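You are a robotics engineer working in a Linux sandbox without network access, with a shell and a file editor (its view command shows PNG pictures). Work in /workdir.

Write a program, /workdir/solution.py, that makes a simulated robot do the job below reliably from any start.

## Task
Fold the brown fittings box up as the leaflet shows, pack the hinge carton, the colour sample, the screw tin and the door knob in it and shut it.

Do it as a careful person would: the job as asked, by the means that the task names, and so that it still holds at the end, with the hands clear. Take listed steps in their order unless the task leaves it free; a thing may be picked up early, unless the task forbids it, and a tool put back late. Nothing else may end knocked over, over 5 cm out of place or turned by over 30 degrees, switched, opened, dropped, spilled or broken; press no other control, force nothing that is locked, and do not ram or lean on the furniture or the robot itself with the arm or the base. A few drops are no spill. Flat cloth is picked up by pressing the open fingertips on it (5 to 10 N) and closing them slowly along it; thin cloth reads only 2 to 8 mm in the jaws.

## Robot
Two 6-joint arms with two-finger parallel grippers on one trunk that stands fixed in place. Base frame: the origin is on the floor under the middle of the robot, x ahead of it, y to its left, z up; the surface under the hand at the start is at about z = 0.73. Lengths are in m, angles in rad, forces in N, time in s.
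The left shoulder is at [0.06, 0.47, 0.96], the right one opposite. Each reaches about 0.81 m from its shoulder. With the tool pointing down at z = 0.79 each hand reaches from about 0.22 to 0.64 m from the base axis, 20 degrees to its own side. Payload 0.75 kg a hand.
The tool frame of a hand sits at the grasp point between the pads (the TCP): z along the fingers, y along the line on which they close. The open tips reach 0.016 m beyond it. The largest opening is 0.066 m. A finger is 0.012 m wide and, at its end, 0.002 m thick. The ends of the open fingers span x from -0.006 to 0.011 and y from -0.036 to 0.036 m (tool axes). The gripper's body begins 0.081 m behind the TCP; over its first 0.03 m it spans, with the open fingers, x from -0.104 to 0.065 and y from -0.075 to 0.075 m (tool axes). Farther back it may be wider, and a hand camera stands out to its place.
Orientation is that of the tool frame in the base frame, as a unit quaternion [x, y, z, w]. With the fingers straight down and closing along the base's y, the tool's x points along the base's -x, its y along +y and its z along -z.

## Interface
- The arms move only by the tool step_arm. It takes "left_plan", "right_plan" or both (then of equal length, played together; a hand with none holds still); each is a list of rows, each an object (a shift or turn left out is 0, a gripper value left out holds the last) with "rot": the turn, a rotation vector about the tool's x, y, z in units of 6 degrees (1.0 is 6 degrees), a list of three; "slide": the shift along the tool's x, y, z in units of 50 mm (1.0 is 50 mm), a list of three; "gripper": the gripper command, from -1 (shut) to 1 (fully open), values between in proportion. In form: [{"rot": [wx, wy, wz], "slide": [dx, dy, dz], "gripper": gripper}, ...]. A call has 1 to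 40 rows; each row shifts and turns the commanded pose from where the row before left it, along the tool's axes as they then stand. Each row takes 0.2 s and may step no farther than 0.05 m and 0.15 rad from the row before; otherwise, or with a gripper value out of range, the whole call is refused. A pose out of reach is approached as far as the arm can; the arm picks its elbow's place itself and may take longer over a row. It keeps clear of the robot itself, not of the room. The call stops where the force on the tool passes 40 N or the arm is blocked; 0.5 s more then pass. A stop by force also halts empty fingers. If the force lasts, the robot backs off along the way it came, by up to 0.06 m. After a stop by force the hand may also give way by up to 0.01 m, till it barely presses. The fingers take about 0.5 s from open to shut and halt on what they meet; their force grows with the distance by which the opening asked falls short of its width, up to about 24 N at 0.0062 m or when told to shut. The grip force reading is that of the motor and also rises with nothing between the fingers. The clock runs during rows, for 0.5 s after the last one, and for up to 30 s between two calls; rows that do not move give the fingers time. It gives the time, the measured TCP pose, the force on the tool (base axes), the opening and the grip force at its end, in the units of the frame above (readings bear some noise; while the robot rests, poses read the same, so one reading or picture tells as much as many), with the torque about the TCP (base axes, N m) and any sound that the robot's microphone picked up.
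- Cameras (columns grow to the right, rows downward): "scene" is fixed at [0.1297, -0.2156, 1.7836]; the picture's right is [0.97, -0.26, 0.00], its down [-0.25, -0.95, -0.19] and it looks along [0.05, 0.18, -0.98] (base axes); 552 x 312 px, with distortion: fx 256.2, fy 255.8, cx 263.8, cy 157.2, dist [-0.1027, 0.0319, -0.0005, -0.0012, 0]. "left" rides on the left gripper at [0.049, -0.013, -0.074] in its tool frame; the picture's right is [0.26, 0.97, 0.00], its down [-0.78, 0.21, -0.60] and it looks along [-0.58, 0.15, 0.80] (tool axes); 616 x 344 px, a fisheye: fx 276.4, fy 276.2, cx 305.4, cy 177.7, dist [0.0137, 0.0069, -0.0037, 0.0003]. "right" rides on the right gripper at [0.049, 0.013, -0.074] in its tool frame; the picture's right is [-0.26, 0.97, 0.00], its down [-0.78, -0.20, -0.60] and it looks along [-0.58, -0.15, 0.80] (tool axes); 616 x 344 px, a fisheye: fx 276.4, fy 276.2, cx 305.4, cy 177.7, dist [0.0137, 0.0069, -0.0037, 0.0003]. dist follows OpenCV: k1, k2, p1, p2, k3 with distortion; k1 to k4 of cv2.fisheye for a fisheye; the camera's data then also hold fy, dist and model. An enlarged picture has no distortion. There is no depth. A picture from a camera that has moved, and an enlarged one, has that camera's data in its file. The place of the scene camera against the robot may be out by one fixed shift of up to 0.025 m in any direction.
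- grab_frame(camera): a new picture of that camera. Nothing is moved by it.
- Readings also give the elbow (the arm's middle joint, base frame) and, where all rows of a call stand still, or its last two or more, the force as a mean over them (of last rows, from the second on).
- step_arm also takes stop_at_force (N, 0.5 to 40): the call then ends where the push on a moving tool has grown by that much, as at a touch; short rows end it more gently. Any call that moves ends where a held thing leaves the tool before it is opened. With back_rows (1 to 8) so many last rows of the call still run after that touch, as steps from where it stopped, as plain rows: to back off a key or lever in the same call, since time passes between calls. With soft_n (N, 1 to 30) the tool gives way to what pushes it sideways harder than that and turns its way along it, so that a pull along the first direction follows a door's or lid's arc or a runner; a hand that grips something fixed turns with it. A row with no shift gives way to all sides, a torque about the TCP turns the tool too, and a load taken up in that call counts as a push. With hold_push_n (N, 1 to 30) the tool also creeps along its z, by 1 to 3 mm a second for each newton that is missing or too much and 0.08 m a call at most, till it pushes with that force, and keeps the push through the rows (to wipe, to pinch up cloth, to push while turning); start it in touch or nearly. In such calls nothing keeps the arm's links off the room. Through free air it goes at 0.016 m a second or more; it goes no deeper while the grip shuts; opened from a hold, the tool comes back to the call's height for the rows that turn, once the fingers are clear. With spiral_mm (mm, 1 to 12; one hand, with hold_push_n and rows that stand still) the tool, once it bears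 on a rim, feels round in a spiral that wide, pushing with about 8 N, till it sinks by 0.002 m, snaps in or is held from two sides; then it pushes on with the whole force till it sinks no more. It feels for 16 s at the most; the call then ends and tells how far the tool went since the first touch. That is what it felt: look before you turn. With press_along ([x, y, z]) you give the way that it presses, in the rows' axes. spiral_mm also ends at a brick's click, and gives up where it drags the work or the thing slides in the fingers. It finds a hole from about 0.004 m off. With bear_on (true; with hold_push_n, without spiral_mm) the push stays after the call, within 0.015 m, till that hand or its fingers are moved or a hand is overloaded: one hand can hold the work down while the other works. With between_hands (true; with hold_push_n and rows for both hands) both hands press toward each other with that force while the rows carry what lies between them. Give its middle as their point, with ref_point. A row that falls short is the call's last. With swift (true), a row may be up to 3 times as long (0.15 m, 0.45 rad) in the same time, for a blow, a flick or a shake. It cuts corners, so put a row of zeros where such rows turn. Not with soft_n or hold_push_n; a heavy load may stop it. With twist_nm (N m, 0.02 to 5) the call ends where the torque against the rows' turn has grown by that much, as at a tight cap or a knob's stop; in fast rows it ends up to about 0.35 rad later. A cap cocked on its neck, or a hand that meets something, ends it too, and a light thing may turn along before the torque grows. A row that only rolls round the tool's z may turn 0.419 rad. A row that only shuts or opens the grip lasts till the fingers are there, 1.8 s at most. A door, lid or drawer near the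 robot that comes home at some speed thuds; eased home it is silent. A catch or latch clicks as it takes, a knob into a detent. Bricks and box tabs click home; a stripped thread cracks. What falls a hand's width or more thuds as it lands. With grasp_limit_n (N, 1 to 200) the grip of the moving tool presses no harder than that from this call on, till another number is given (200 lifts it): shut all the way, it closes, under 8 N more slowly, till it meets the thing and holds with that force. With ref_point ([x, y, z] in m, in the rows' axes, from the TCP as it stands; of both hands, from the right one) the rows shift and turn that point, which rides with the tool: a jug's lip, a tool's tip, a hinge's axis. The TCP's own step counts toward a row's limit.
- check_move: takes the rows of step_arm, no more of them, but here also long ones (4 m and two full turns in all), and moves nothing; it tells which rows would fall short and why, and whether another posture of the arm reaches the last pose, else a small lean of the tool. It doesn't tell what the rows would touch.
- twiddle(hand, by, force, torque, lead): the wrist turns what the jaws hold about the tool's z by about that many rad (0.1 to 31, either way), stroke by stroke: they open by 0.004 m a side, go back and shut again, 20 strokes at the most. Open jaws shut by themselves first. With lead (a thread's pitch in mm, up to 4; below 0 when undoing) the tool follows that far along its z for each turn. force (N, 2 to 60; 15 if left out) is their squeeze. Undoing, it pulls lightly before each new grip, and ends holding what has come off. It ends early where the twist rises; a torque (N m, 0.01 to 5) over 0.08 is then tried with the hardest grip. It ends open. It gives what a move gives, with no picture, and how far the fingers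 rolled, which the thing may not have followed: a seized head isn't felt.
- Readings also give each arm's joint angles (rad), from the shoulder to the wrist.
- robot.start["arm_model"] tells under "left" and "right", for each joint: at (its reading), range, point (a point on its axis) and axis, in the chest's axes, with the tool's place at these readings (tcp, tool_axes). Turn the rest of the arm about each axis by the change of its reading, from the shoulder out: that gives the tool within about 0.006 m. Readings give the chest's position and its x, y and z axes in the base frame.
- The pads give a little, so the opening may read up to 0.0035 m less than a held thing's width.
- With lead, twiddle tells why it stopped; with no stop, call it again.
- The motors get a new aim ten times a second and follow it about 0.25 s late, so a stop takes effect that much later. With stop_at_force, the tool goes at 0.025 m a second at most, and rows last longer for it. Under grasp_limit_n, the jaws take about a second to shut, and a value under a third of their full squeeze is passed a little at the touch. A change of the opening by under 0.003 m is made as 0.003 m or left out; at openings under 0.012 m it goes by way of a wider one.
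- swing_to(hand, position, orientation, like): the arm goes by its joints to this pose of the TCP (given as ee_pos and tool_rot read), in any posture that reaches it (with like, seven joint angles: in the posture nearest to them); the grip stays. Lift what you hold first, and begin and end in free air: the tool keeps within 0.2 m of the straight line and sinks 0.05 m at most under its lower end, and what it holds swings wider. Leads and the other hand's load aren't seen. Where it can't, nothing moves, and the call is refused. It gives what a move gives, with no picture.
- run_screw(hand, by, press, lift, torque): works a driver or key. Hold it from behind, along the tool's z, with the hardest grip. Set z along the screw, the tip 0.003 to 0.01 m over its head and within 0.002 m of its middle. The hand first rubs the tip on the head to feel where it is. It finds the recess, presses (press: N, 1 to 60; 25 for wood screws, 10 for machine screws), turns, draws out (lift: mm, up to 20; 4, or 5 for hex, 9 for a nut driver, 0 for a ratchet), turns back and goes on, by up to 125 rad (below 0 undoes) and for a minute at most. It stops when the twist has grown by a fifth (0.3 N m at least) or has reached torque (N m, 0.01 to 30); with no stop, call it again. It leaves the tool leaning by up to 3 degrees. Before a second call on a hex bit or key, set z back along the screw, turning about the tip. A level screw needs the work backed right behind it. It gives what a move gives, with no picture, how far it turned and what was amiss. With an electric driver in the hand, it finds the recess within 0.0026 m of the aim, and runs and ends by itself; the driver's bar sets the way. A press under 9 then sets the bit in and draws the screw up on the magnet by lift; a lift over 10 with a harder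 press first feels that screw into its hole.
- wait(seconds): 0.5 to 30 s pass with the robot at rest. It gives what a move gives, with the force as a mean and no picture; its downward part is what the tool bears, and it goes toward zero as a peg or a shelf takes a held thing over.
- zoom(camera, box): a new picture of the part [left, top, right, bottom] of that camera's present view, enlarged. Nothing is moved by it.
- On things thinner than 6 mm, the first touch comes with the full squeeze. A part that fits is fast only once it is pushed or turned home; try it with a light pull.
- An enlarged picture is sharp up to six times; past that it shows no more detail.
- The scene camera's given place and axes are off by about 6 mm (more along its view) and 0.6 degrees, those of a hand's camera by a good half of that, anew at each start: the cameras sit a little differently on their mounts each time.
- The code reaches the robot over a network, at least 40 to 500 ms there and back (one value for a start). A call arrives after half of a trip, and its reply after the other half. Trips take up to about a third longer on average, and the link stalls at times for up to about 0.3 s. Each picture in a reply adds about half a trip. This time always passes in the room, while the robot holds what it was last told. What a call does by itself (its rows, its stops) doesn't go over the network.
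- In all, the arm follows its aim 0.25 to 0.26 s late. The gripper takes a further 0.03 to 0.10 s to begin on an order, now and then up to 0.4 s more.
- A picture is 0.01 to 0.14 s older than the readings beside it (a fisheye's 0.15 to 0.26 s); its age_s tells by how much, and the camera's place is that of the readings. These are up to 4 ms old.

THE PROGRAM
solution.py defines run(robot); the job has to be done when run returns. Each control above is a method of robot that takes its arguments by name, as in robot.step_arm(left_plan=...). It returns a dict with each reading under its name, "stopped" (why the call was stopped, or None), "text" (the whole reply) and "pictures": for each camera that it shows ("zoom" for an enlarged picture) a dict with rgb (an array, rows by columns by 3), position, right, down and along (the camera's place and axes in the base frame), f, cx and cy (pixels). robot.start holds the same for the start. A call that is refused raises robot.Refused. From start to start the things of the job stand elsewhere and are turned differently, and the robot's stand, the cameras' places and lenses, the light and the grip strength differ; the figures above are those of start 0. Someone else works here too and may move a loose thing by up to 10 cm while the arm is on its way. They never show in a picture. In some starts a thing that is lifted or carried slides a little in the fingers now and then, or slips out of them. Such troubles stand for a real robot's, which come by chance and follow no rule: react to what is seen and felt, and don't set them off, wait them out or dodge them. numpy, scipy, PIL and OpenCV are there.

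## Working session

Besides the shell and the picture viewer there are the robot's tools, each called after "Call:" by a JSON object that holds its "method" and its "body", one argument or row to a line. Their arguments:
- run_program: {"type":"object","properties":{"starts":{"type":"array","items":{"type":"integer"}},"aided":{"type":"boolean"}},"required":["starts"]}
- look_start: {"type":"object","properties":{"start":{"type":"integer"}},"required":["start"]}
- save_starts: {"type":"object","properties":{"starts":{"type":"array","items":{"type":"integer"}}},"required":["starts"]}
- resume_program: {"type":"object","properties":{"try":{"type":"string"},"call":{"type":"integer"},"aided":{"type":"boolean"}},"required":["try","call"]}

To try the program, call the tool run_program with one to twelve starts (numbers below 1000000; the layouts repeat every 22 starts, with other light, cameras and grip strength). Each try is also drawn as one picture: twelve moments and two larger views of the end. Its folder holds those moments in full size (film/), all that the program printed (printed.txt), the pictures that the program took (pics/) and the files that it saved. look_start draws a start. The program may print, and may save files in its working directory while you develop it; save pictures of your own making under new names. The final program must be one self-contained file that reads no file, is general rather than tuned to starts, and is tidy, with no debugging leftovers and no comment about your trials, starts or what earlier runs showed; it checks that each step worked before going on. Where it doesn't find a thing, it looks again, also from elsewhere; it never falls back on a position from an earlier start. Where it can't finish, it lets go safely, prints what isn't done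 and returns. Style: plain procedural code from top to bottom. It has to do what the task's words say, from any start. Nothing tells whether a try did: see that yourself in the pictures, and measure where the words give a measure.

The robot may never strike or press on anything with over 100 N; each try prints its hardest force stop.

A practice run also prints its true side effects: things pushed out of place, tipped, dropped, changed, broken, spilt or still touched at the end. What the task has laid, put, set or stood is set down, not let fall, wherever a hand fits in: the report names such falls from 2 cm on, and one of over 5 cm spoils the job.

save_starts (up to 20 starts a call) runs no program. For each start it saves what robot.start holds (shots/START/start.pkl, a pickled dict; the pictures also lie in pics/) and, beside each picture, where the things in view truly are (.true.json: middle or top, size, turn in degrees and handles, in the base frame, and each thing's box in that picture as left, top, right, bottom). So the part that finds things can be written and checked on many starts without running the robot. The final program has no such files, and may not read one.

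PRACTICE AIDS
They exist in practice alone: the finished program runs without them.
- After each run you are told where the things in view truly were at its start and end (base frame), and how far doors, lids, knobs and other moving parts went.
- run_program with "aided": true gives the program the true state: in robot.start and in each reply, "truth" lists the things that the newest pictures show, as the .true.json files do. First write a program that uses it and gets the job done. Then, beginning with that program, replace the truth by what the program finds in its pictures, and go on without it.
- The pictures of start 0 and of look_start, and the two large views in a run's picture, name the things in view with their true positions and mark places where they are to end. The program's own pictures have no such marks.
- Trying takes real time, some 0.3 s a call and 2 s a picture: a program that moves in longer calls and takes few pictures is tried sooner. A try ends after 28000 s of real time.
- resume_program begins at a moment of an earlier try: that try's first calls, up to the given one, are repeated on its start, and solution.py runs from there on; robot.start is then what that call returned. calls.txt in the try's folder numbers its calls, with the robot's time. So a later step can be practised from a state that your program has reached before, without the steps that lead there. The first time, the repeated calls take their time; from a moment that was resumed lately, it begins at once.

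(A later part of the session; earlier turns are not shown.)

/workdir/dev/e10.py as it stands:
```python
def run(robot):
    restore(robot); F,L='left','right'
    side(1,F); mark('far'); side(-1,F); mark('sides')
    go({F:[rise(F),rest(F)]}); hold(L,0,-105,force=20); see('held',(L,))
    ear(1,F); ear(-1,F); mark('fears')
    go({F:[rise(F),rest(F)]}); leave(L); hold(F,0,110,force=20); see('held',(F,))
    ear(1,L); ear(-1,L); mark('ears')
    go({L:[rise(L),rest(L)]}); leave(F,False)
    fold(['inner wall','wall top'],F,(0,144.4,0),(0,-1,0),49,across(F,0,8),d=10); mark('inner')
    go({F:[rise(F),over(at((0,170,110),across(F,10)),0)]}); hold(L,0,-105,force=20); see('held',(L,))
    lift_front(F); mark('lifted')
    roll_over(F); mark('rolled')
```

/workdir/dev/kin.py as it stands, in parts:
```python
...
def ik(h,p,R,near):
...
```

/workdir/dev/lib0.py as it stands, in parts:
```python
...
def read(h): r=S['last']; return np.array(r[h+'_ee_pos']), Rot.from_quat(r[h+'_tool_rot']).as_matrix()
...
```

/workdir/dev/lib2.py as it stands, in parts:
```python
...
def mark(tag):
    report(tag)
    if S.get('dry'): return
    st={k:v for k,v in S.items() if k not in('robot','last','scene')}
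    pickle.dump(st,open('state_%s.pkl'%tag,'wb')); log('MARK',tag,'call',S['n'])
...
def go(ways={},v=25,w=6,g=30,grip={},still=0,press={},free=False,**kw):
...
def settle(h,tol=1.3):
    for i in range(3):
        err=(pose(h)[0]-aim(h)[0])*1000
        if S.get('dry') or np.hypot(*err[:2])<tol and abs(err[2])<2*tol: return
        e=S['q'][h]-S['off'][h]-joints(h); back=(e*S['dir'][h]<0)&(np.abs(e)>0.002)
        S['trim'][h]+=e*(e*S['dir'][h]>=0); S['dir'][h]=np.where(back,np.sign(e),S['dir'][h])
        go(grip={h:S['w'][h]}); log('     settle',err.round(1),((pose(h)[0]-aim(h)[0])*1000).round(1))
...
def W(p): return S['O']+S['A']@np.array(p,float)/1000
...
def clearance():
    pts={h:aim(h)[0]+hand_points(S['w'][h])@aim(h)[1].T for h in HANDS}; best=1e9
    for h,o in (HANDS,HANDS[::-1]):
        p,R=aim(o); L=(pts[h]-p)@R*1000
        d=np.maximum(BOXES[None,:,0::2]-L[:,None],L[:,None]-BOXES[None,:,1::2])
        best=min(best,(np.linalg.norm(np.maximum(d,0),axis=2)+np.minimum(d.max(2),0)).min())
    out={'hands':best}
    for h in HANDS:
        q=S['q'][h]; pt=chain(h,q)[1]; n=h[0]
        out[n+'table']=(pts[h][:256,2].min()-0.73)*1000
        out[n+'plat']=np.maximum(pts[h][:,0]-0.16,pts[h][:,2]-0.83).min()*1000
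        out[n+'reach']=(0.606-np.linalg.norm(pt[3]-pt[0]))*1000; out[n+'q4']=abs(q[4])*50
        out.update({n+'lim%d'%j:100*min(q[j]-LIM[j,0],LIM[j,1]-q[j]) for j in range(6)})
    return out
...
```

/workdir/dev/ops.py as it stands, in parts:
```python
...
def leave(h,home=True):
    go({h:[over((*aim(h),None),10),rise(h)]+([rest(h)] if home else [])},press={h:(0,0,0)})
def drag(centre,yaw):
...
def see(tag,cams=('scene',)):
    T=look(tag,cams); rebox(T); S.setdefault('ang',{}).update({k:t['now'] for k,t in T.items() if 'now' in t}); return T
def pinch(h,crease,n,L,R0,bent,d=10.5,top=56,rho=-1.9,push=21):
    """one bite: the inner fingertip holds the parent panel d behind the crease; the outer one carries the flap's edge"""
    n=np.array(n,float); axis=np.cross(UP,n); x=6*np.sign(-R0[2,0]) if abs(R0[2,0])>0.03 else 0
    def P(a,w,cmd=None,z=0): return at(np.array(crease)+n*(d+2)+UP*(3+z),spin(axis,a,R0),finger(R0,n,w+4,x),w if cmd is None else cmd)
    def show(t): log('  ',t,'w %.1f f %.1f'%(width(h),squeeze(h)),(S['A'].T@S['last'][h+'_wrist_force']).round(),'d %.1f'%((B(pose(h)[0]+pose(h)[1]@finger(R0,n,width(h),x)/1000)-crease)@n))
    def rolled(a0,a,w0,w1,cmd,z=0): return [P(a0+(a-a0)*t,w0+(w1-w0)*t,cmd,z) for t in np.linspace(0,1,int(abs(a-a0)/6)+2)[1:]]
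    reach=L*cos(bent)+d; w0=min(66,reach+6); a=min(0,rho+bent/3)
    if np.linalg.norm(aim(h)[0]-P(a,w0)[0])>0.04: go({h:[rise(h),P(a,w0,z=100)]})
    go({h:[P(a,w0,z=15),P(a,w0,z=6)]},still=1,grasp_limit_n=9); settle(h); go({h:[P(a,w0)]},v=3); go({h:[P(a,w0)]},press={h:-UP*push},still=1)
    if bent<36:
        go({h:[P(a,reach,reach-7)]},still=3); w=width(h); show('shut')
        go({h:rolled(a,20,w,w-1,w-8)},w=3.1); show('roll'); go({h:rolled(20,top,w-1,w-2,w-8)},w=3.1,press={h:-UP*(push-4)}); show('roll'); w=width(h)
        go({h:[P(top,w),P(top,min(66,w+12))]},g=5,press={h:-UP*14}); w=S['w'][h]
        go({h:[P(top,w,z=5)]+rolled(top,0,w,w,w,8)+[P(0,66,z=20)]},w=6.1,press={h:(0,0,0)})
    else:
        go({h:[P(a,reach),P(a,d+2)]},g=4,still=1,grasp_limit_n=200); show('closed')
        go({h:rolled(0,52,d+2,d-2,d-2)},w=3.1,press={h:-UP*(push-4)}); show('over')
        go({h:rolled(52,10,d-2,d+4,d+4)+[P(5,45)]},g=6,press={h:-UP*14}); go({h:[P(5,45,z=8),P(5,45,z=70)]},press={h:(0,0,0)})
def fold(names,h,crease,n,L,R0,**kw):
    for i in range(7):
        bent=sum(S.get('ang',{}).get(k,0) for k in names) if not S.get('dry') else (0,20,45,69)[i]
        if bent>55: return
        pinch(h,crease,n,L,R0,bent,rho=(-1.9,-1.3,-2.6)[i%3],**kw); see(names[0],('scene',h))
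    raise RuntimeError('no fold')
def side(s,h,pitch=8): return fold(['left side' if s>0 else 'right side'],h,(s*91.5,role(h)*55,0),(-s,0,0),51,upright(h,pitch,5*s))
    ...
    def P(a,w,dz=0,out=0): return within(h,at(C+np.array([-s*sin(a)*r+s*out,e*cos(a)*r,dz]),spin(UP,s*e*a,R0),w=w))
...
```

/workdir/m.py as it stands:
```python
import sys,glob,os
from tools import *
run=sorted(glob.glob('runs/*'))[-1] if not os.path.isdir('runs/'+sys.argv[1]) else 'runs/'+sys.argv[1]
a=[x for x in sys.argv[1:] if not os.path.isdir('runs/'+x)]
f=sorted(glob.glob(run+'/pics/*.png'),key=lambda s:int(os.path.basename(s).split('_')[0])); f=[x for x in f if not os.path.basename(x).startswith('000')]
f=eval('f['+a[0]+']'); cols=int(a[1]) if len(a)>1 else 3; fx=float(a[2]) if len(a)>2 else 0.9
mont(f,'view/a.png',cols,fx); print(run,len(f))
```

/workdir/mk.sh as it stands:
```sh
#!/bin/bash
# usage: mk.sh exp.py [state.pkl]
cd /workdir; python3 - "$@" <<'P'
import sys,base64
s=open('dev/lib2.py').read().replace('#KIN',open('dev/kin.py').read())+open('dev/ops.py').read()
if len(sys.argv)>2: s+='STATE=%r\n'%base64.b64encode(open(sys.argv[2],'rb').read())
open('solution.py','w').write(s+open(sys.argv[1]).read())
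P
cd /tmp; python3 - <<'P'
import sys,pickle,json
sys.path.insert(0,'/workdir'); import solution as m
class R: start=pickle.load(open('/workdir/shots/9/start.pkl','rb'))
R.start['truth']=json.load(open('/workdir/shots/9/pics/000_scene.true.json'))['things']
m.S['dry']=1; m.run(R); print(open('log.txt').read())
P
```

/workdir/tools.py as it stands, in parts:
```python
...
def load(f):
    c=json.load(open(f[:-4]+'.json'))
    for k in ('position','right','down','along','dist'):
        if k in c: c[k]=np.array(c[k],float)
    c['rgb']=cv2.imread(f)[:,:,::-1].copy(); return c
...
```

```bash
cd /workdir && grep -v settle $(ls -d runs/*|tail -1)/log.txt | cut -c1-150; cat dev/e9.py; grep -v settle runs/035_start9/log.txt | cut -c1-170 | head -70
```

```text
   shut w 59.4 f 7.1 [ 7. -5. 24.] d 9.2
   roll w 51.8 f 0.1 [ 4. -5. 23.] d 8.9
   roll w 51.3 f 0.1 [ 4. -6. 14.] d 11.1
#28 left side box [0.383, 0.046, 0.732] 179.0 0 lbe=0.8
   shut w 61.8 f 6.2 [ 8. -5. 24.] d 9.9
   roll w 53.5 f 0.1 [ 7. -6. 23.] d 10.7
   roll w 52.9 f 0.1 [ 4. -5. 14.] d 12.3
#40 left side box [0.383, 0.054, 0.732] 178.0 0 lbe=1.3
   shut w 58.9 f 7.9 [ 9. -7. 21.] d 8.5
   roll w 57.2 f 7.5 [ 8. -7. 21.] d 9.1
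   roll w 51.8 f 0.0 [ 6. -6. 13.] d 11.6
#52 left side box [0.378, 0.061, 0.732] 176.0 0 lbe=1.2 ls=9.6
   shut w 58.9 f 5.8 [ 8. -5. 21.] d 8.8
   roll w 57.0 f 8.4 [10. -8. 20.] d 8.7
   roll w 50.2 f 0.0 [ 5. -3. 15.] d 10.0
#65 left side box [0.37, 0.064, 0.732] 177.0 0 lbe=1.1 ls=30.9
   shut w 52.7 f 5.4 [ 9. -6. 22.] d 9.0
   roll w 48.9 f 6.1 [ 8. -7. 20.] d 9.6
   roll w 44.3 f 0.1 [ 3. -4. 14.] d 12.2
#77 left side box [0.367, 0.07, 0.732] 177.0 0 lbe=1.1 ls=44.1
   closed w 15.1 f 6.9 [ 6. -4. 22.] d 11.4
   over w 7.8 f 0.0 [ 5. -4. 20.] d 9.6
#86 left side box [0.363, 0.07, 0.732] 178.0 0 lbe=-1.1 lfe=-1.1 ls=71.5
MARK far call 86
   shut w 54.8 f 0.0 [-0.  1.  1.] d 5.0
   roll w 45.6 f 0.1 [-3.  4.  1.] d 3.6
   roll w 45.6 f 0.0 [-6.  3.  2.] d 13.3
#100 right side box [0.363, 0.07, 0.732] 178.0 0 rbe=1.1
   shut w 53.7 f 0.2 [ 1. -2.  1.] d -1.8
   roll w 44.8 f 0.0 [-2.  2. -1.] d -6.9
   roll w 44.8 f 0.0 [-5.  5.  1.] d 5.3
#113 right side box [0.363, 0.07, 0.732] 178.0 0 rbe=1.1
   shut w 54.0 f 0.0 [-0.  1. -0.] d -9.4
   roll w 45.1 f 0.1 [-1. -1. -3.] d -41.5
   roll w 45.1 f 0.1 [-5.  6. -2.] d -35.5
#126 right side box [0.363, 0.07, 0.732] 178.0 0 lbe=-1.1 ls=71.5 rbe=1.1
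   shut w 54.0 f 0.1 [ 1. -2. -1.] d -81.8
   roll w 45.1 f 0.0 [-2.  6. -4.] d -139.5
   roll w 45.1 f 0.1 [-1.  3. -2.] d -157.0
#139 right side box [0.363, 0.07, 0.732] 178.0 0 lbe=-1.1 ls=71.5 rbe=1.1
   shut w 54.0 f 0.2 [-1. -1.  0.] d -247.2
   roll w 51.0 f 0.2 [-1. -1.  3.] d -253.0
   roll w 45.1 f 0.0 [ 4.  1. -7.] d -386.0
#152 right side box [0.363, 0.07, 0.732] 178.0 0 lbe=-1.1 ls=71.5 rbe=1.1
   shut w 53.7 f 0.0 [-3. -2.  2.] d -153.7
   roll w 44.8 f 0.0 [ 1. -0. -4.] d -183.3
   roll w 44.8 f 0.1 [ 4. -0. -5.] d -393.4
#165 right side box [0.363, 0.07, 0.732] 178.0 0 lbe=-1.1 ls=71.5 rbe=1.1
   shut w 57.0 f 0.0 [-2. -0.  2.] d -281.4
   roll w 48.1 f 0.0 [-3. -2.  1.] d -285.5
   roll w 48.1 f 0.1 [ 4.  1. -5.] d -474.3
#178 right side box [0.363, 0.07, 0.732] 178.0 0 lbe=-1.1 ls=71.5 rbe=1.1
def scan(h,s,v,trials):
    n=np.array([-s,0,0.]); axis=np.cross(UP,n); L=51; d=10.5; w0=66
    for k,(r0,pitch,yaw,f,A) in enumerate(trials):
        R0=upright(h,pitch,yaw); x=6*np.sign(-R0[2,0]) if pitch else 0
        tip=np.array([s*91.5,v,0])+n*d+UP*3
        def P(a,w,cmd=None,z=0): return at(tip+UP*z+n*2,spin(axis,a,R0),finger(R0,n,w+4,x),w if cmd is None else cmd)
        def tz(side):
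            p,R=pose(h); return B(p+R@finger(R0,n*side,width(h),x)/1000)[2]
        go({h:[rise(h,30),P(r0,w0,z=30)]}); T=see('')
        if k==0:
            Q=lambda a,z=0: P(a,w0,z=z+max(0,-66*sin(a+2.3)))
            go({h:[Q(-7,6)]}); go({h:[Q(-7)]},v=3); go({h:[Q(-7)]},press={h:-UP*21},still=2); zo=tz(-1)
            go({h:[Q(-2.3),Q(3)]},w=3,still=2); zi=tz(1); log('zo %.1f zi %.1f rho %.1f'%(zo,zi,np.degrees((zo-zi)/66)))
            go({h:[P(r0,w0,z=15)]},press={h:(0,0,0)}); T=see('')
        go({h:[P(r0,w0,z=6)]},grasp_limit_n=f); settle(h); go({h:[P(r0,w0)]},v=3); go({h:[P(r0,w0)]},press={h:n*A-UP*21},still=1)
        out=['%.1f'%tz(-1)]
        go({h:[P(r0,L+d,L+d-7)]},still=3); w=width(h); out.append('%.1f/%.1f/%.0f'%(tz(-1),w,squeeze(h)))
        for a in (1,3.5,6):
            go({h:[P(a,w,w-8)]},w=3.1); out.append('%.1f/%.0f'%(width(h),squeeze(h)))
        log('>>',r0,pitch,yaw,f,A,S['ang'].get('right side'),'|',*out)
        go({h:[P(0,w,w-8),P(0,66),P(0,66,z=10)]},press={h:-UP*12},v=8); go({h:[P(0,66,z=20)]},press={h:(0,0,0)})
    leave(h)
def run(robot):
    restore(robot)
    scan('left',-1,55,[(-2,8,0,9,0),(-3,8,0,9,0),(-2,0,0,9,0),(-3,0,0,9,0),(-2,8,5,9,0),(-2,8,-5,9,0),(-2,8,0,9,6),(-2,8,0,5,0),(-2,8,0,14,0),(-4,8,0,9,0),(-2,0,0,9,6),(-1,0,0,9,0),(-2,15,8,9,0),(-2,15,-8,9,0)])
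#18  box [0.387, 0.04, 0.732] -180.0 0 
zo -4.7 zi 3.8 rho -7.4
#24  box [0.387, 0.041, 0.732] -180.0 0 
>> -2 8 0 9 0 0.0 | 0.4 0.8/60.8/10 60.8/9 60.5/9 60.5/8
#35  box [0.387, 0.042, 0.732] 180.0 0 
>> -3 8 0 9 0 0.0 | -0.5 -0.4/62.4/6 62.4/7 62.4/6 62.1/5
#46  box [0.386, 0.044, 0.732] 180.0 0 
>> -2 0 0 9 0 0.0 | 0.6 0.2/63.2/9 62.9/8 62.9/7 62.6/7
#59  box [0.382, 0.049, 0.732] 179.0 0 
>> -3 0 0 9 0 0.1 | -1.4 -1.3/62.1/6 62.1/6 61.8/9 61.6/9
#70  box [0.38, 0.052, 0.732] 179.0 0 
>> -2 8 5 9 0 0.0 | 1.0 1.0/61.8/7 55.4/2 54.8/1 54.8/1
#84  box [0.38, 0.056, 0.732] 178.0 0 
>> -2 8 -5 9 0 0.0 | 1.3 0.9/62.1/6 62.1/6 61.8/9 61.6/9
#96  box [0.378, 0.059, 0.732] 178.0 0 
>> -2 8 0 9 6 0.4 | 0.4 0.6/62.1/9 62.1/9 62.1/8 61.8/8
#107  box [0.377, 0.061, 0.732] 178.0 0 
>> -2 8 0 5 0 0.1 | 0.5 -0.0/62.9/6 62.9/7 62.9/6 62.6/6
#118  box [0.376, 0.063, 0.732] 178.0 0 
>> -2 8 0 14 0 0.0 | 0.0 0.7/61.0/12 61.0/12 61.0/12 60.8/13
#129  box [0.374, 0.066, 0.732] 178.0 0 
>> -4 8 0 9 0 0.1 | -1.6 -1.3/60.5/9 60.5/8 60.2/8 60.2/7
#140  box [0.374, 0.067, 0.732] 178.0 0 
>> -2 0 0 9 6 0.0 | -0.0 0.3/62.6/8 62.4/9 62.4/8 61.0/8
#153  box [0.374, 0.072, 0.732] 177.0 0 rs=0.7
>> -1 0 0 9 0 0.7 | 2.1 1.7/61.8/6 61.8/6 61.8/5 61.6/9
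#167  box [0.373, 0.074, 0.732] 177.0 0 
>> -2 15 8 9 0 0.4 | 0.9 0.7/63.7/8 60.2/6 55.9/0 55.9/1
#179  box [0.373, 0.076, 0.732] 177.0 0 
>> -2 15 -8 9 0 0.0 | 1.1 1.0/62.6/9 62.4/9 62.4/8 62.4/8
```

```bash
cd /workdir && python3 - <<'P'
s=open('dev/ops.py').read()
s=s.replace("def pinch(h,crease,n,L,R0,bent,d=10.5,top=56,rho=-1.9,push=21):","def pinch(h,crease,n,L,R0,bent,d=10.5,top=56,rho=-1.9,push=21,f=13):").replace("still=1,grasp_limit_n=9); settle(h)","still=1,grasp_limit_n=f); settle(h)")
s=s.replace("""        if bent>55: return
""","""        if bent>55: return
        if np.linalg.norm(W(np.array(crease)-np.array(n)*60)[0])<0.226 and not S.get('dry'): leave(h); drag((0.392,0.04),180); see('dragged')
""")
open('dev/ops.py','w').write(s)
s=open('dev/e10.py').read()
s=s.replace("side(1,F); mark('far'); side(-1,F)","see('');side(-1,F)")
open('dev/e10.py','w').write(s)
P
cat dev/e7.py | head -20; ./mk.sh dev/e10.py runs/036_start9/state_far.pkl | grep -e == -e jump -e Err -e File
```

```text
def run(robot):
    begin(robot,OFF9); rebox(things(robot.start)); F=S['F']='left'; L='right'
    for i in range(2):
        drag((0.385,0.04),180); rebox(look('dragged',(L,)))
        if np.linalg.norm(S['O'][:2]-(0.385,0.04))<0.008: break
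    mark('drag')
    rebox(side(1,F,8)); mark('far')
    rebox(side(-1,F,8)); mark('near')
    hold(L,0,-45); rebox(look('held',(L,))); mark('hold')
    rebox(ear(1,F)); mark('ear1')
    rebox(ear(-1,F)); mark('ear2')
== sides {'ltable': 4, 'lplat': 11} rows 168
== ear 1 {'rq4': 12} rows 83
== ear -1 {'llim5': 0, 'rq4': 12} rows 61
== fears {} rows 0
== ear 1 {'rq4': 12, 'rlim1': 17} rows 97
== ear -1 {} rows 61
== ears {} rows 0
== inner {'ltable': 6, 'lq4': 18, 'llim1': 20} rows 193
== lifted {'rq4': 12} rows 53
== rolled {'rq4': 12} rows 47
```

Call:
{"method": "resume_program", "body": {
  "try": "036_start9",
  "call": 86,
  "aided": true
}}

```text
start 9: the program crashed; ended at 286 s after 87 calls; force stops 0; side effects: kit box back is still touched; kit box right front ear is still touched; picture: runs/037_start9/film.png
truly, at the start (base frame, m): brown fittings box middle [0.454, 0.073, 0.731], turned -175.0 degrees; hinge carton middle [0.514, -0.366, 0.741], turned 147.0 degrees; brown fittings box inside top [0.455, 0.072, 0.733], turned -175.0 degrees; colour sample middle [0.332, -0.374, 0.739], turned 44.0 degrees; screw tin middle [0.626, 0.203, 0.74], turned -38.0 degrees; door knob middle [0.569, 0.41, 0.741], turned 113.0 degrees; brown fittings box right front ear middle [0.328, 0.175, 0.731], turned to -0.0 degrees (shut 90.0, open 0.0); brown fittings box front wall middle [0.444, 0.185, 0.731], turned to -0.0 degrees (shut 90.0, open 0.0); brown fittings box wall top middle [0.442, 0.214, 0.731], turned to -0.0 degrees (shut 90.0, open 0.0); brown fittings box inner wall middle [0.439, 0.242, 0.731], turned to -0.0 degrees (shut 90.0, open 0.0); brown fittings box right lid wing middle [0.368, -0.158, 0.731], turned to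 0.0 degrees (shut 90.0, open 0.0); brown fittings box right side middle [0.338, 0.063, 0.731], turned to 0.0 degrees (shut 90.0, open 0.0); brown fittings box lid middle [0.474, -0.145, 0.731], turned to 0.0 degrees (shut 90.0, open 0.0); brown fittings box right back ear middle [0.348, -0.048, 0.731], turned to 0.0 degrees (shut 90.0, open 0.0); brown fittings box lid flap middle [0.483, -0.247, 0.731], turned to 0.0 degrees (shut 90.0, open 0.0); brown fittings box back wall middle [0.464, -0.038, 0.731], turned to -0.0 degrees (shut 90.0, open 0.0)
truly, at the end (base frame, m): brown fittings box middle [0.417, 0.044, 0.732], turned 179.0 degrees; hinge carton middle [0.514, -0.366, 0.741], turned 147.0 degrees; brown fittings box inside top [0.417, 0.042, 0.733], turned 179.0 degrees; screw tin middle [0.626, 0.203, 0.74], turned -38.0 degrees; door knob middle [0.569, 0.41, 0.741], turned 113.0 degrees; brown fittings box back wall middle [0.415, -0.068, 0.731], turned to 0.0 degrees (shut 90.0, open 0.0); brown fittings box right front ear middle [0.327, 0.158, 0.757], turned to 0.1 degrees (shut 90.0, open 0.0); brown fittings box right back ear middle [0.323, -0.066, 0.757], turned to -0.9 degrees (shut 90.0, open 0.0); brown fittings box front wall middle [0.418, 0.156, 0.732], turned to 0.2 degrees (shut 90.0, open 0.0); brown fittings box lid middle [0.414, -0.175, 0.732], turned to 0.0 degrees (shut 90.0, open 0.0); brown fittings box wall top middle [0.419, 0.185, 0.732], turned to -0.2 degrees (shut 90.0, open 0.0); brown fittings box left back ear middle [0.515, -0.069, 0.756], turned to -1.1 degrees (shut 90.0, open 0.0); brown fittings box inner wall middle [0.419, 0.214, 0.732], turned to -0.1 degrees (shut 90.0, open 0.0); brown fittings box right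 side middle [0.325, 0.045, 0.757], turned to 89.7 degrees (shut 90.0, open 0.0); brown fittings box right lid wing middle [0.307, -0.177, 0.732], turned to 0.3 degrees (shut 90.0, open 0.0); brown fittings box left lid wing middle [0.521, -0.18, 0.732], turned to 0.2 degrees (shut 90.0, open 0.0)
truly, parts that move: brown fittings box right front ear turns from 90 (shut) to 0 (open) degrees: -0 at the start, -2.6 to 0.1 on the way, 0.1 at the end; brown fittings box front wall turns from 90 (shut) to 0 (open) degrees: -0 at the start, -0.3 to 0.7 on the way, 0.2 at the end; brown fittings box wall top turns from 90 (shut) to 0 (open) degrees: -0 at the start, -0.2 to -0 on the way, -0.2 at the end; brown fittings box inner wall turns from 90 (shut) to 0 (open) degrees: -0 at the start, -0.1 to -0 on the way, -0.1 at the end; brown fittings box right lid wing turns from 90 (shut) to 0 (open) degrees: 0 at the start, 0 to 0.3 on the way, 0.3 at the end; brown fittings box right side turns from 90 (shut) to 0 (open) degrees: 0 at the start, 0 to 136.3 on the way, 89.7 at the end; brown fittings box lid turns from 90 (shut) to 0 (open) degrees: 0 at the start, -0.2 to 0 on the way, 0 at the end; brown fittings box right back ear turns from 90 (shut) to 0 (open) degrees: 0 at the start, -2.6 to 1.3 on the way, -0.9 at the end
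Traceback (most recent call last):
  File "solution.py", line 304, in run
    ear(1,F); ear(-1,F); mark('fears')
              ~~~^^^^^^
  File "solution.py", line 277, in ear
    go({h:[P(a,0) for a in np.linspace(0,top,21)[1:]]},w=8.4); rep('ear',h); look('turned',(h,))
    ~~^^^^^^^^^^^^^^^^^^^^^^^^^^^^^^^^^^^^^^^^^^^^^^^^^^^^^^^
  File "solution.py", line 97, in go
    if np.any(q<LIM[:,0]) or np.any(q>LIM[:,1]): log('LIMIT',h,q); raise RuntimeError('limit %s %s'%(h,q))
                                                                   ^^^^^^^^^^^^^^^^^^^^^^^^^^^^^^^^^^^^^^^
RuntimeError: limit left [ 0.9031  0.6579  1.5647  0.      0.919  -3.0923]
```

```bash
cd /workdir; grep -v settle $(ls -d runs/*|tail -1)/log.txt | cut -c1-170
```

```text
#87  box [0.363, 0.07, 0.732] 178.0 0 lbe=-1.1 lfe=-1.1 ls=71.5
dragged l tip [ 0.1 68.   2.7] err [0.1 8.  0.1] rot [1.  0.2 0.2] F [-9. 11. 21.] w 0.0
dragged r tip [ -12.3 -204.7    3.1] err [-12.3  10.3   0.5] rot [-0.1  0.7  2.1] F [-9. -3. 18.] w 0.0
eased l tip [ 2.8 62.8  2.5] err [ 2.8  2.8 -0.1] rot [ 0.3 -0.3  0.1] F [0. 0. 6.] w 0.0
eased r tip [  -1.4 -213.2    3.7] err [-1.4  1.8  1.1] rot [-0.2  0.3  0.3] F [-3. -3.  2.] w 0.0
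#96 dragged box [0.399, 0.041, 0.732] 178.0 0 lfe=-1.1
   shut w 63.2 f 11.5 [-1.  0. 22.] d 11.9
   roll w 55.1 f 0.1 [-1. -2. 17.] d 9.5
   roll w 53.7 f 0.0 [-2.  1. 16.] d 10.2
#110 right side box [0.399, 0.041, 0.732] 178.0 0 rbe=1.2 rs=2.4
   shut w 63.2 f 12.3 [-2.  1. 20.] d 11.3
   roll w 58.3 f 7.5 [-3. -0. 19.] d 7.7
   roll w 54.0 f 0.1 [-4.  2. 16.] d 7.9
#123 right side box [0.402, 0.041, 0.731] 178.0 0 fw=0.7 rbe=1.3 rs=14.3
   shut w 61.0 f 12.5 [-1.  0. 22.] d 9.7
   roll w 56.4 f 7.3 [-3.  1. 19.] d 8.1
   roll w 53.2 f 0.1 [-4.  1. 16.] d 8.4
#134 right side box [0.407, 0.043, 0.732] 179.0 0 rbe=1.2 rs=34.9
   shut w 47.3 f 5.7 [ 1. -1. 16.] d 8.5
   roll w 40.2 f 1.1 [-1. -2. 17.] d 7.1
   roll w 38.6 f 0.0 [-4. -0. 17.] d 8.4
#145 right side box [0.414, 0.043, 0.732] 180.0 0 rbe=1.2 rs=50.0
   closed w 13.2 f 2.1 [-5.  4. 24.] d 6.1
   over w 8.1 f 0.0 [-7.  6. 23.] d 8.2
#154 right side box [0.416, 0.043, 0.732] 179.0 0 rbe=-0.9 rfe=-0.9 rs=69.7
MARK sides call 154
hold r tip [   1.4 -104.9    8.6] err [1.4 0.1 1.4] rot [-0.2 -0.9  0.8] F [ 3.  3. 18.] w 0.0
#159 held box [0.417, 0.044, 0.731] 179.0 0 lbe=-1.1 ls=70.8 rbe=-0.9 rs=69.7
   ear w 1.9
ear l tip [65.1 56.3 32.4] err [-2.3 -0.3 -0.6] rot [ 0.  -0.2 -1.2] F [-6.  5.  0.] w 1.9
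#165 turned box [0.417, 0.044, 0.732] 179.0 0 lbe=-1.1 lfe=136.1 ls=90.5 rbe=-0.9
#168 ear box [0.417, 0.044, 0.731] 179.0 0 lbe=-1.1 lfe=70.1 ls=71.7 rbe=-0.9 rs=69.7
   ear w 1.9
LIMIT left [ 0.9031  0.6579  1.5647  0.      0.919  -3.0923]
```

```bash
cd /workdir && python3 -c "
import pickle;s=pickle.load(open('shots/9/start.pkl','rb'));print([j['range'] for j in s['arm_model']['left']['joints']] if 'joints' in s['arm_model']['left'] else s['arm_model']['left'])"; python3 m.py -4: 2 1.3
```

```text
{'at': [0.74194, 0.28239, 0.0, 1.53292, 0.00122, 1.34373, 0.73775], 'range': [[-3.05433, 3.05433], [-1.81514, 1.22173], [0.0, 0.0], [0.03491, 3.10669], [-3.05433, 3.05433], [-1.8326, 2.19911], [-3.05433, 3.05433]], 'point': [[0.06, 0.47, -0.048], [0.06, 0.47, 0.0], [0.06, 0.47, 0.0], [0.1638, 0.3749, 0.2715], [0.3068, 0.2437, 0.2231], [0.3783, 0.1782, 0.1989], [0.3769, 0.1793, 0.0942]], 'axis': [[0.0, 0.0, -1.0], [0.6757, 0.7371, 0.0], [0.0, 0.0, 0.0], [0.6757, 0.7371, 0.0], [-0.7152, 0.6556, 0.2421], [0.6755, 0.7373, -0.0012], [0.0138, -0.011, 0.9998]], 'slides': [False, False, False, False, False, False, False], 'tcp': [0.3757, 0.1804, -0.0008], 'tool_axes': [[-0.9999, 0.0031, 0.013], [0.0032, 0.9999, 0.0109], [-0.013, 0.011, -0.9999]]}
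runs/037_start9 4
```

View /workdir/view/a.png

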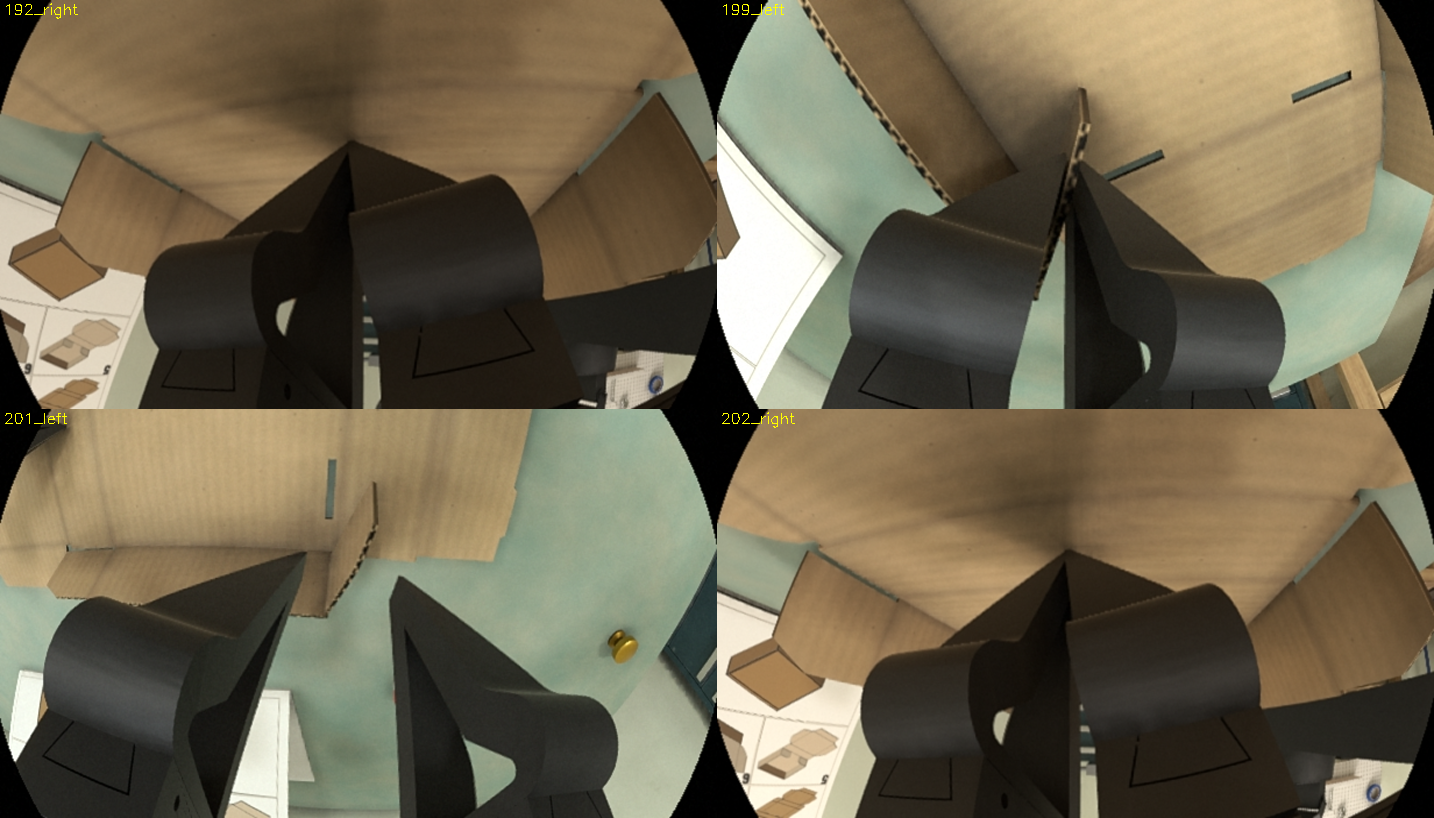

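```bash
cd /workdir && python3 - <<'P'
s=open('dev/ops.py').read()
s=s.replace("""    go({h:[P(a,0) for a in np.linspace(0,top,21)[1:]]},w=8.4); rep""","""    q=S['q'][h]
    for a in range(0,top+1,2):
        q=ik(h,*P(a,0)[:2],q)
        if abs(q[5])>3.02: top=a-2; break
    go({h:[P(a,0) for a in np.linspace(0,top,21)[1:]]},w=8.4); rep""")
open('dev/ops.py','w').write(s)
s=open('dev/e10.py').read()
s=s.replace("see('');side(-1,F); mark('sides')","see('')")
open('dev/e10.py','w').write(s)
P
./mk.sh dev/e10.py runs/037_start9/state_sides.pkl | grep -e == -e jump -e Err -e File
```

```text
== ear 1 {'rq4': 18} rows 83
== ear -1 {'llim5': 6, 'rq4': 18} rows 61
== fears {} rows 0
== ear 1 {'rq4': 18, 'rlim1': 16} rows 96
== ear -1 {'rlim5': 10} rows 61
== ears {} rows 0
== inner {'ltable': 6, 'llim1': 1} rows 193
== lifted {'rq4': 18} rows 53
== rolled {'rq4': 18} rows 47
```

Call:
{"method": "resume_program", "body": {
  "try": "037_start9",
  "call": 154,
  "aided": true
}}

```text
start 9: the program ran to its end; ended at 454 s after 118 calls; force stops 0; side effects: kit box inner is still touched; kit box back is still touched; picture: runs/038_start9/film.png
truly, at the start (base frame, m): brown fittings box middle [0.454, 0.073, 0.731], turned -175.0 degrees; hinge carton middle [0.514, -0.366, 0.741], turned 147.0 degrees; brown fittings box inside top [0.455, 0.072, 0.733], turned -175.0 degrees; colour sample middle [0.332, -0.374, 0.739], turned 44.0 degrees; screw tin middle [0.626, 0.203, 0.74], turned -38.0 degrees; door knob middle [0.569, 0.41, 0.741], turned 113.0 degrees; brown fittings box right front ear middle [0.328, 0.175, 0.731], turned to -0.0 degrees (shut 90.0, open 0.0); brown fittings box front wall middle [0.444, 0.185, 0.731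], turned to -0.0 degrees (shut 90.0, open 0.0); brown fittings box wall top middle [0.442, 0.214, 0.731], turned to -0.0 degrees (shut 90.0, open 0.0); brown fittings box inner wall middle [0.439, 0.242, 0.731], turned to -0.0 degrees (shut 90.0, open 0.0); brown fittings box right lid wing middle [0.368, -0.158, 0.731], turned to 0.0 degrees (shut 90.0, open 0.0); brown fittings box right side middle [0.338, 0.063, 0.731], turned to 0.0 degrees (shut 90.0, open 0.0); brown fittings box lid middle [0.474, -0.145, 0.731], turned to 0.0 degrees (shut 90.0, open 0.0); brown fittings box right back ear middle [0.348, -0.048, 0.731], turned to 0.0 degrees (shut 90.0, open 0.0); brown fittings box lid flap middle [0.483, -0.247, 0.731], turned to 0.0 degrees (shut 90.0, open 0.0); brown fittings box back wall middle [0.464, -0.038, 0.731], turned to -0.0 degrees (shut 90.0, open 0.0)
truly, at the end (base frame, m): brown fittings box middle [0.407, 0.028, 0.731], turned 176.0 degrees; hinge carton middle [0.514, -0.366, 0.741], turned 147.0 degrees; brown fittings box inside top [0.407, 0.026, 0.733], turned 176.0 degrees; screw tin middle [0.626, 0.203, 0.74], turned -38.0 degrees; door knob middle [0.569, 0.41, 0.741], turned 113.0 degrees; brown fittings box wall top middle [0.412, 0.103, 0.783], turned to 60.5 degrees (shut 90.0, open 0.0); brown fittings box back wall middle [0.4, -0.084, 0.731], turned to -0.0 degrees (shut 90.0, open 0.0); brown fittings box inner wall middle [0.41, 0.075, 0.786], turned to 15.9 degrees (shut 90.0, open 0.0); brown fittings box front wall middle [0.413, 0.11, 0.757], turned to 98.9 degrees (shut 90.0, open 0.0); brown fittings box right back ear middle [0.331, -0.06, 0.762], turned to 70.8 degrees (shut 90.0, open 0.0); brown fittings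 box left back ear middle [0.472, -0.069, 0.762], turned to 70.2 degrees (shut 90.0, open 0.0); brown fittings box left front ear middle [0.492, 0.082, 0.76], turned to 145.5 degrees (shut 90.0, open 0.0); brown fittings box right front ear middle [0.33, 0.092, 0.76], turned to 145.9 degrees (shut 90.0, open 0.0); brown fittings box lid middle [0.393, -0.191, 0.731], turned to 0.0 degrees (shut 90.0, open 0.0); brown fittings box left side middle [0.504, 0.022, 0.757], turned to 77.4 degrees (shut 90.0, open 0.0); brown fittings box right side middle [0.31, 0.034, 0.757], turned to 77.2 degrees (shut 90.0, open 0.0)
truly, parts that move: brown fittings box right front ear turns from 90 (shut) to 0 (open) degrees: -0 at the start, -2.6 to 145.9 on the way, 145.9 at the end; brown fittings box front wall turns from 90 (shut) to 0 (open) degrees: -0 at the start, -0.3 to 98.9 on the way, 98.9 at the end; brown fittings box wall top turns from 90 (shut) to 0 (open) degrees: -0 at the start, -0.2 to 67.8 on the way, 60.5 at the end; brown fittings box inner wall turns from 90 (shut) to 0 (open) degrees: -0 at the start, -0.1 to 71 on the way, 15.9 at the end; brown fittings box right lid wing turns from 90 (shut) to 0 (open) degrees: 0 at the start, 0 to 0.3 on the way, 0.3 at the end; brown fittings box right side turns from 90 (shut) to 0 (open) degrees: 0 at the start, 0 to 136.3 on the way, 77.2 at the end; brown fittings box lid turns from 90 (shut) to 0 (open) degrees: 0 at the start, -0.1 to 0.1 on the way, 0 at the end; brown fittings box right back ear turns from 90 (shut) to 0 (open) degrees: 0 at the start, -2.6 to 137.7 on the way, 70.8 at the end
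```

```bash
cd /workdir; grep -v settle $(ls -d runs/*|tail -1)/log.txt | cut -c1-170
```

```text
#155  box [0.416, 0.043, 0.732] 179.0 0 rbe=-0.9 rfe=-0.9 rs=69.7
hold r tip [  -0.4 -104.5    8.1] err [-0.4  0.5  0.9] rot [-0.2 -0.6  0.9] F [ 1.  3. 22.] w 0.0
#160 held box [0.417, 0.044, 0.731] 179.0 0 lbe=-1.1 ls=70.8 rbe=-0.9 rs=69.7
   ear w 1.9
ear l tip [64.6 54.8 32.1] err [-2.8 -1.7 -0.9] rot [ 0.   0.1 -1.4] F [-7.  5.  1.] w 1.9
#165 turned box [0.417, 0.044, 0.732] 179.0 0 lbe=-1.1 lfe=136.0 ls=89.9 rbe=-0.9
#168 ear box [0.417, 0.044, 0.731] 179.0 0 lbe=-1.1 lfe=70.1 ls=71.7 rbe=-0.9 rs=69.7
   ear w 1.9
ear l tip [-64.5  58.1  34.8] err [ 0.2 -1.1  1.8] rot [-0.1 -0.7  0.3] F [-1.  0. -0.] w 1.9
#172 turned box [0.417, 0.044, 0.732] 179.0 0 lbe=-1.1 lfe=70.1 rbe=-0.9 rfe=131.5 rs=88.9
#175 ear box [0.417, 0.044, 0.731] 179.0 0 lbe=-1.1 rbe=-0.9 rfe=67.5 rs=69.9
MARK fears call 175
hold l tip [ -4.3 108.6   7.7] err [-4.3 -1.4  0.5] rot [ 0.2 -0.4 -0.6] F [ 4. -4. 17.] w 0.0
#181 held box [0.417, 0.042, 0.732] 179.0 0 lfe=70.1 ls=71.7 rfe=67.5 rs=69.9
   ear w 1.9
ear r tip [ 67.  -51.8  33.3] err [-0.4  4.8  0.3] rot [-0.  -0.7  1.6] F [-6. -5.  1.] w 3.8
#185 turned box [0.416, 0.042, 0.731] 179.0 0 lbe=135.8 lfe=70.0 ls=90.2 rbe=-0.9 rfe=67.5 rs=69.9
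#188 ear box [0.416, 0.042, 0.732] 179.0 0 lbe=70.6 lfe=70.0 ls=71.9 rfe=67.5 rs=69.9
   ear w 1.9
ear r tip [-64.9 -54.5  35.3] err [2.5 2.  2.3] rot [ 0.4 -0.2 -0.7] F [-2. -5.  1.] w 1.9
#194 turned box [0.416, 0.042, 0.731] 179.0 0 lbe=70.6 lfe=70.0 ls=71.9 rbe=137.7 rfe=67.4 rs=87.3
#197 ear box [0.416, 0.042, 0.732] 179.0 0 lbe=70.6 lfe=70.0 ls=71.9 rbe=71.2 rfe=67.4 rs=70.1
MARK ears call 197
   shut w 58.9 f 11.8 [ 1.  0. 22.] d 8.9
   roll w 53.7 f 8.1 [ 1.  3. 20.] d 4.4
   roll w 51.6 f 3.1 [-1.  4. 17.] d 4.6
#212 inner wall box [0.41, 0.037, 0.732] 178.0 0 iw=11.8 lfe=69.9 ls=71.8 rfe=67.3 rs=70.0 wt=8.6
   shut w 55.9 f 10.9 [ 0.  0. 19.] d 10.6
   roll w 50.2 f 5.8 [ 2.  1. 18.] d 6.1
   roll w 45.9 f 0.0 [-4.  7. 19.] d 4.0
#223 inner wall box [0.409, 0.036, 0.732] 178.0 0 iw=22.4 lfe=69.8 ls=71.8 rfe=67.2 rs=70.0 wt=7.7
   shut w 47.3 f 5.3 [ 3. -3. 18.] d 9.3
   roll w 39.7 f 0.3 [ 1.  1. 18.] d 7.7
   roll w 38.3 f 0.2 [-1.  5. 17.] d 8.0
#234 inner wall box [0.405, 0.032, 0.732] 178.0 0 fw=0.5 iw=33.9 lfe=69.8 ls=71.8 rfe=67.2 rs=70.0 wt=13.4
   closed w 12.4 f 1.2 [-3.  4. 21.] d 6.0
   over w 7.3 f 0.1 [-5.  9. 20.] d 3.3
#245 inner wall box [0.404, 0.031, 0.732] 178.0 0 iw=34.9 lfe=70.0 ls=71.8 rfe=67.4 rs=70.0 wt=32.8
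MARK inner call 245
hold r tip [   1.  -104.     8.2] err [1. 1. 1.] rot [-0.2 -0.6  0.6] F [ 3.  5. 16.] w 0.0
#250 held box [0.404, 0.031, 0.732] 178.0 0 iw=34.9 lbe=70.2 lfe=70.0 rbe=70.8 rfe=67.4 rs=70.0 wt=32.8
   grip 1.9
#255 lifted box [0.407, 0.029, 0.734] 177.0 2 bw=1.5 fw=60.5 iw=25.0 lbe=70.2 lfe=76.1 rbe=70.8 rfe=74.8 rs=65.2 wt=32.5
#258 front box [0.407, 0.029, 0.731] 177.0 0 fw=28.5 iw=35.1 lbe=70.2 lfe=70.1 rbe=70.8 rfe=67.4 rs=65.0 wt=33.1
MARK lifted call 258
#263 a box [0.407, 0.029, 0.731] 177.0 0 fw=68.4 iw=46.2 lbe=70.2 lfe=94.6 ls=67.6 rbe=70.8 rfe=96.8 wt=43.9
#266 b box [0.407, 0.029, 0.731] 177.0 0 fw=88.3 iw=44.0 lbe=70.2 lfe=125.8 ls=74.2 rbe=70.8 rfe=128.6 wt=43.6
#269 c box [0.407, 0.028, 0.731] 177.0 0 fw=95.9 iw=45.3 lbe=70.2 lfe=138.7 ls=80.4 rbe=70.8 rfe=142.2 rs=79.9 wt=41.6
   w 0.0
pinch l tip [ 6.3 69.3 55.9] err [  6.3 -14.2  33.9] rot [-3.  -2.9 -0.3] F [-13.   9.  32.] w 0.0
#272 d box [0.407, 0.028, 0.731] 176.0 0 fw=98.9 iw=16.1 lbe=70.2 lfe=145.4 ls=77.4 rbe=70.8 rfe=145.9 rs=77.2 wt=60.5
MARK rolled call 272
```

```bash
cd /workdir && python3 m.py -12: 3 1.1
```

```text
runs/038_start9 12
```

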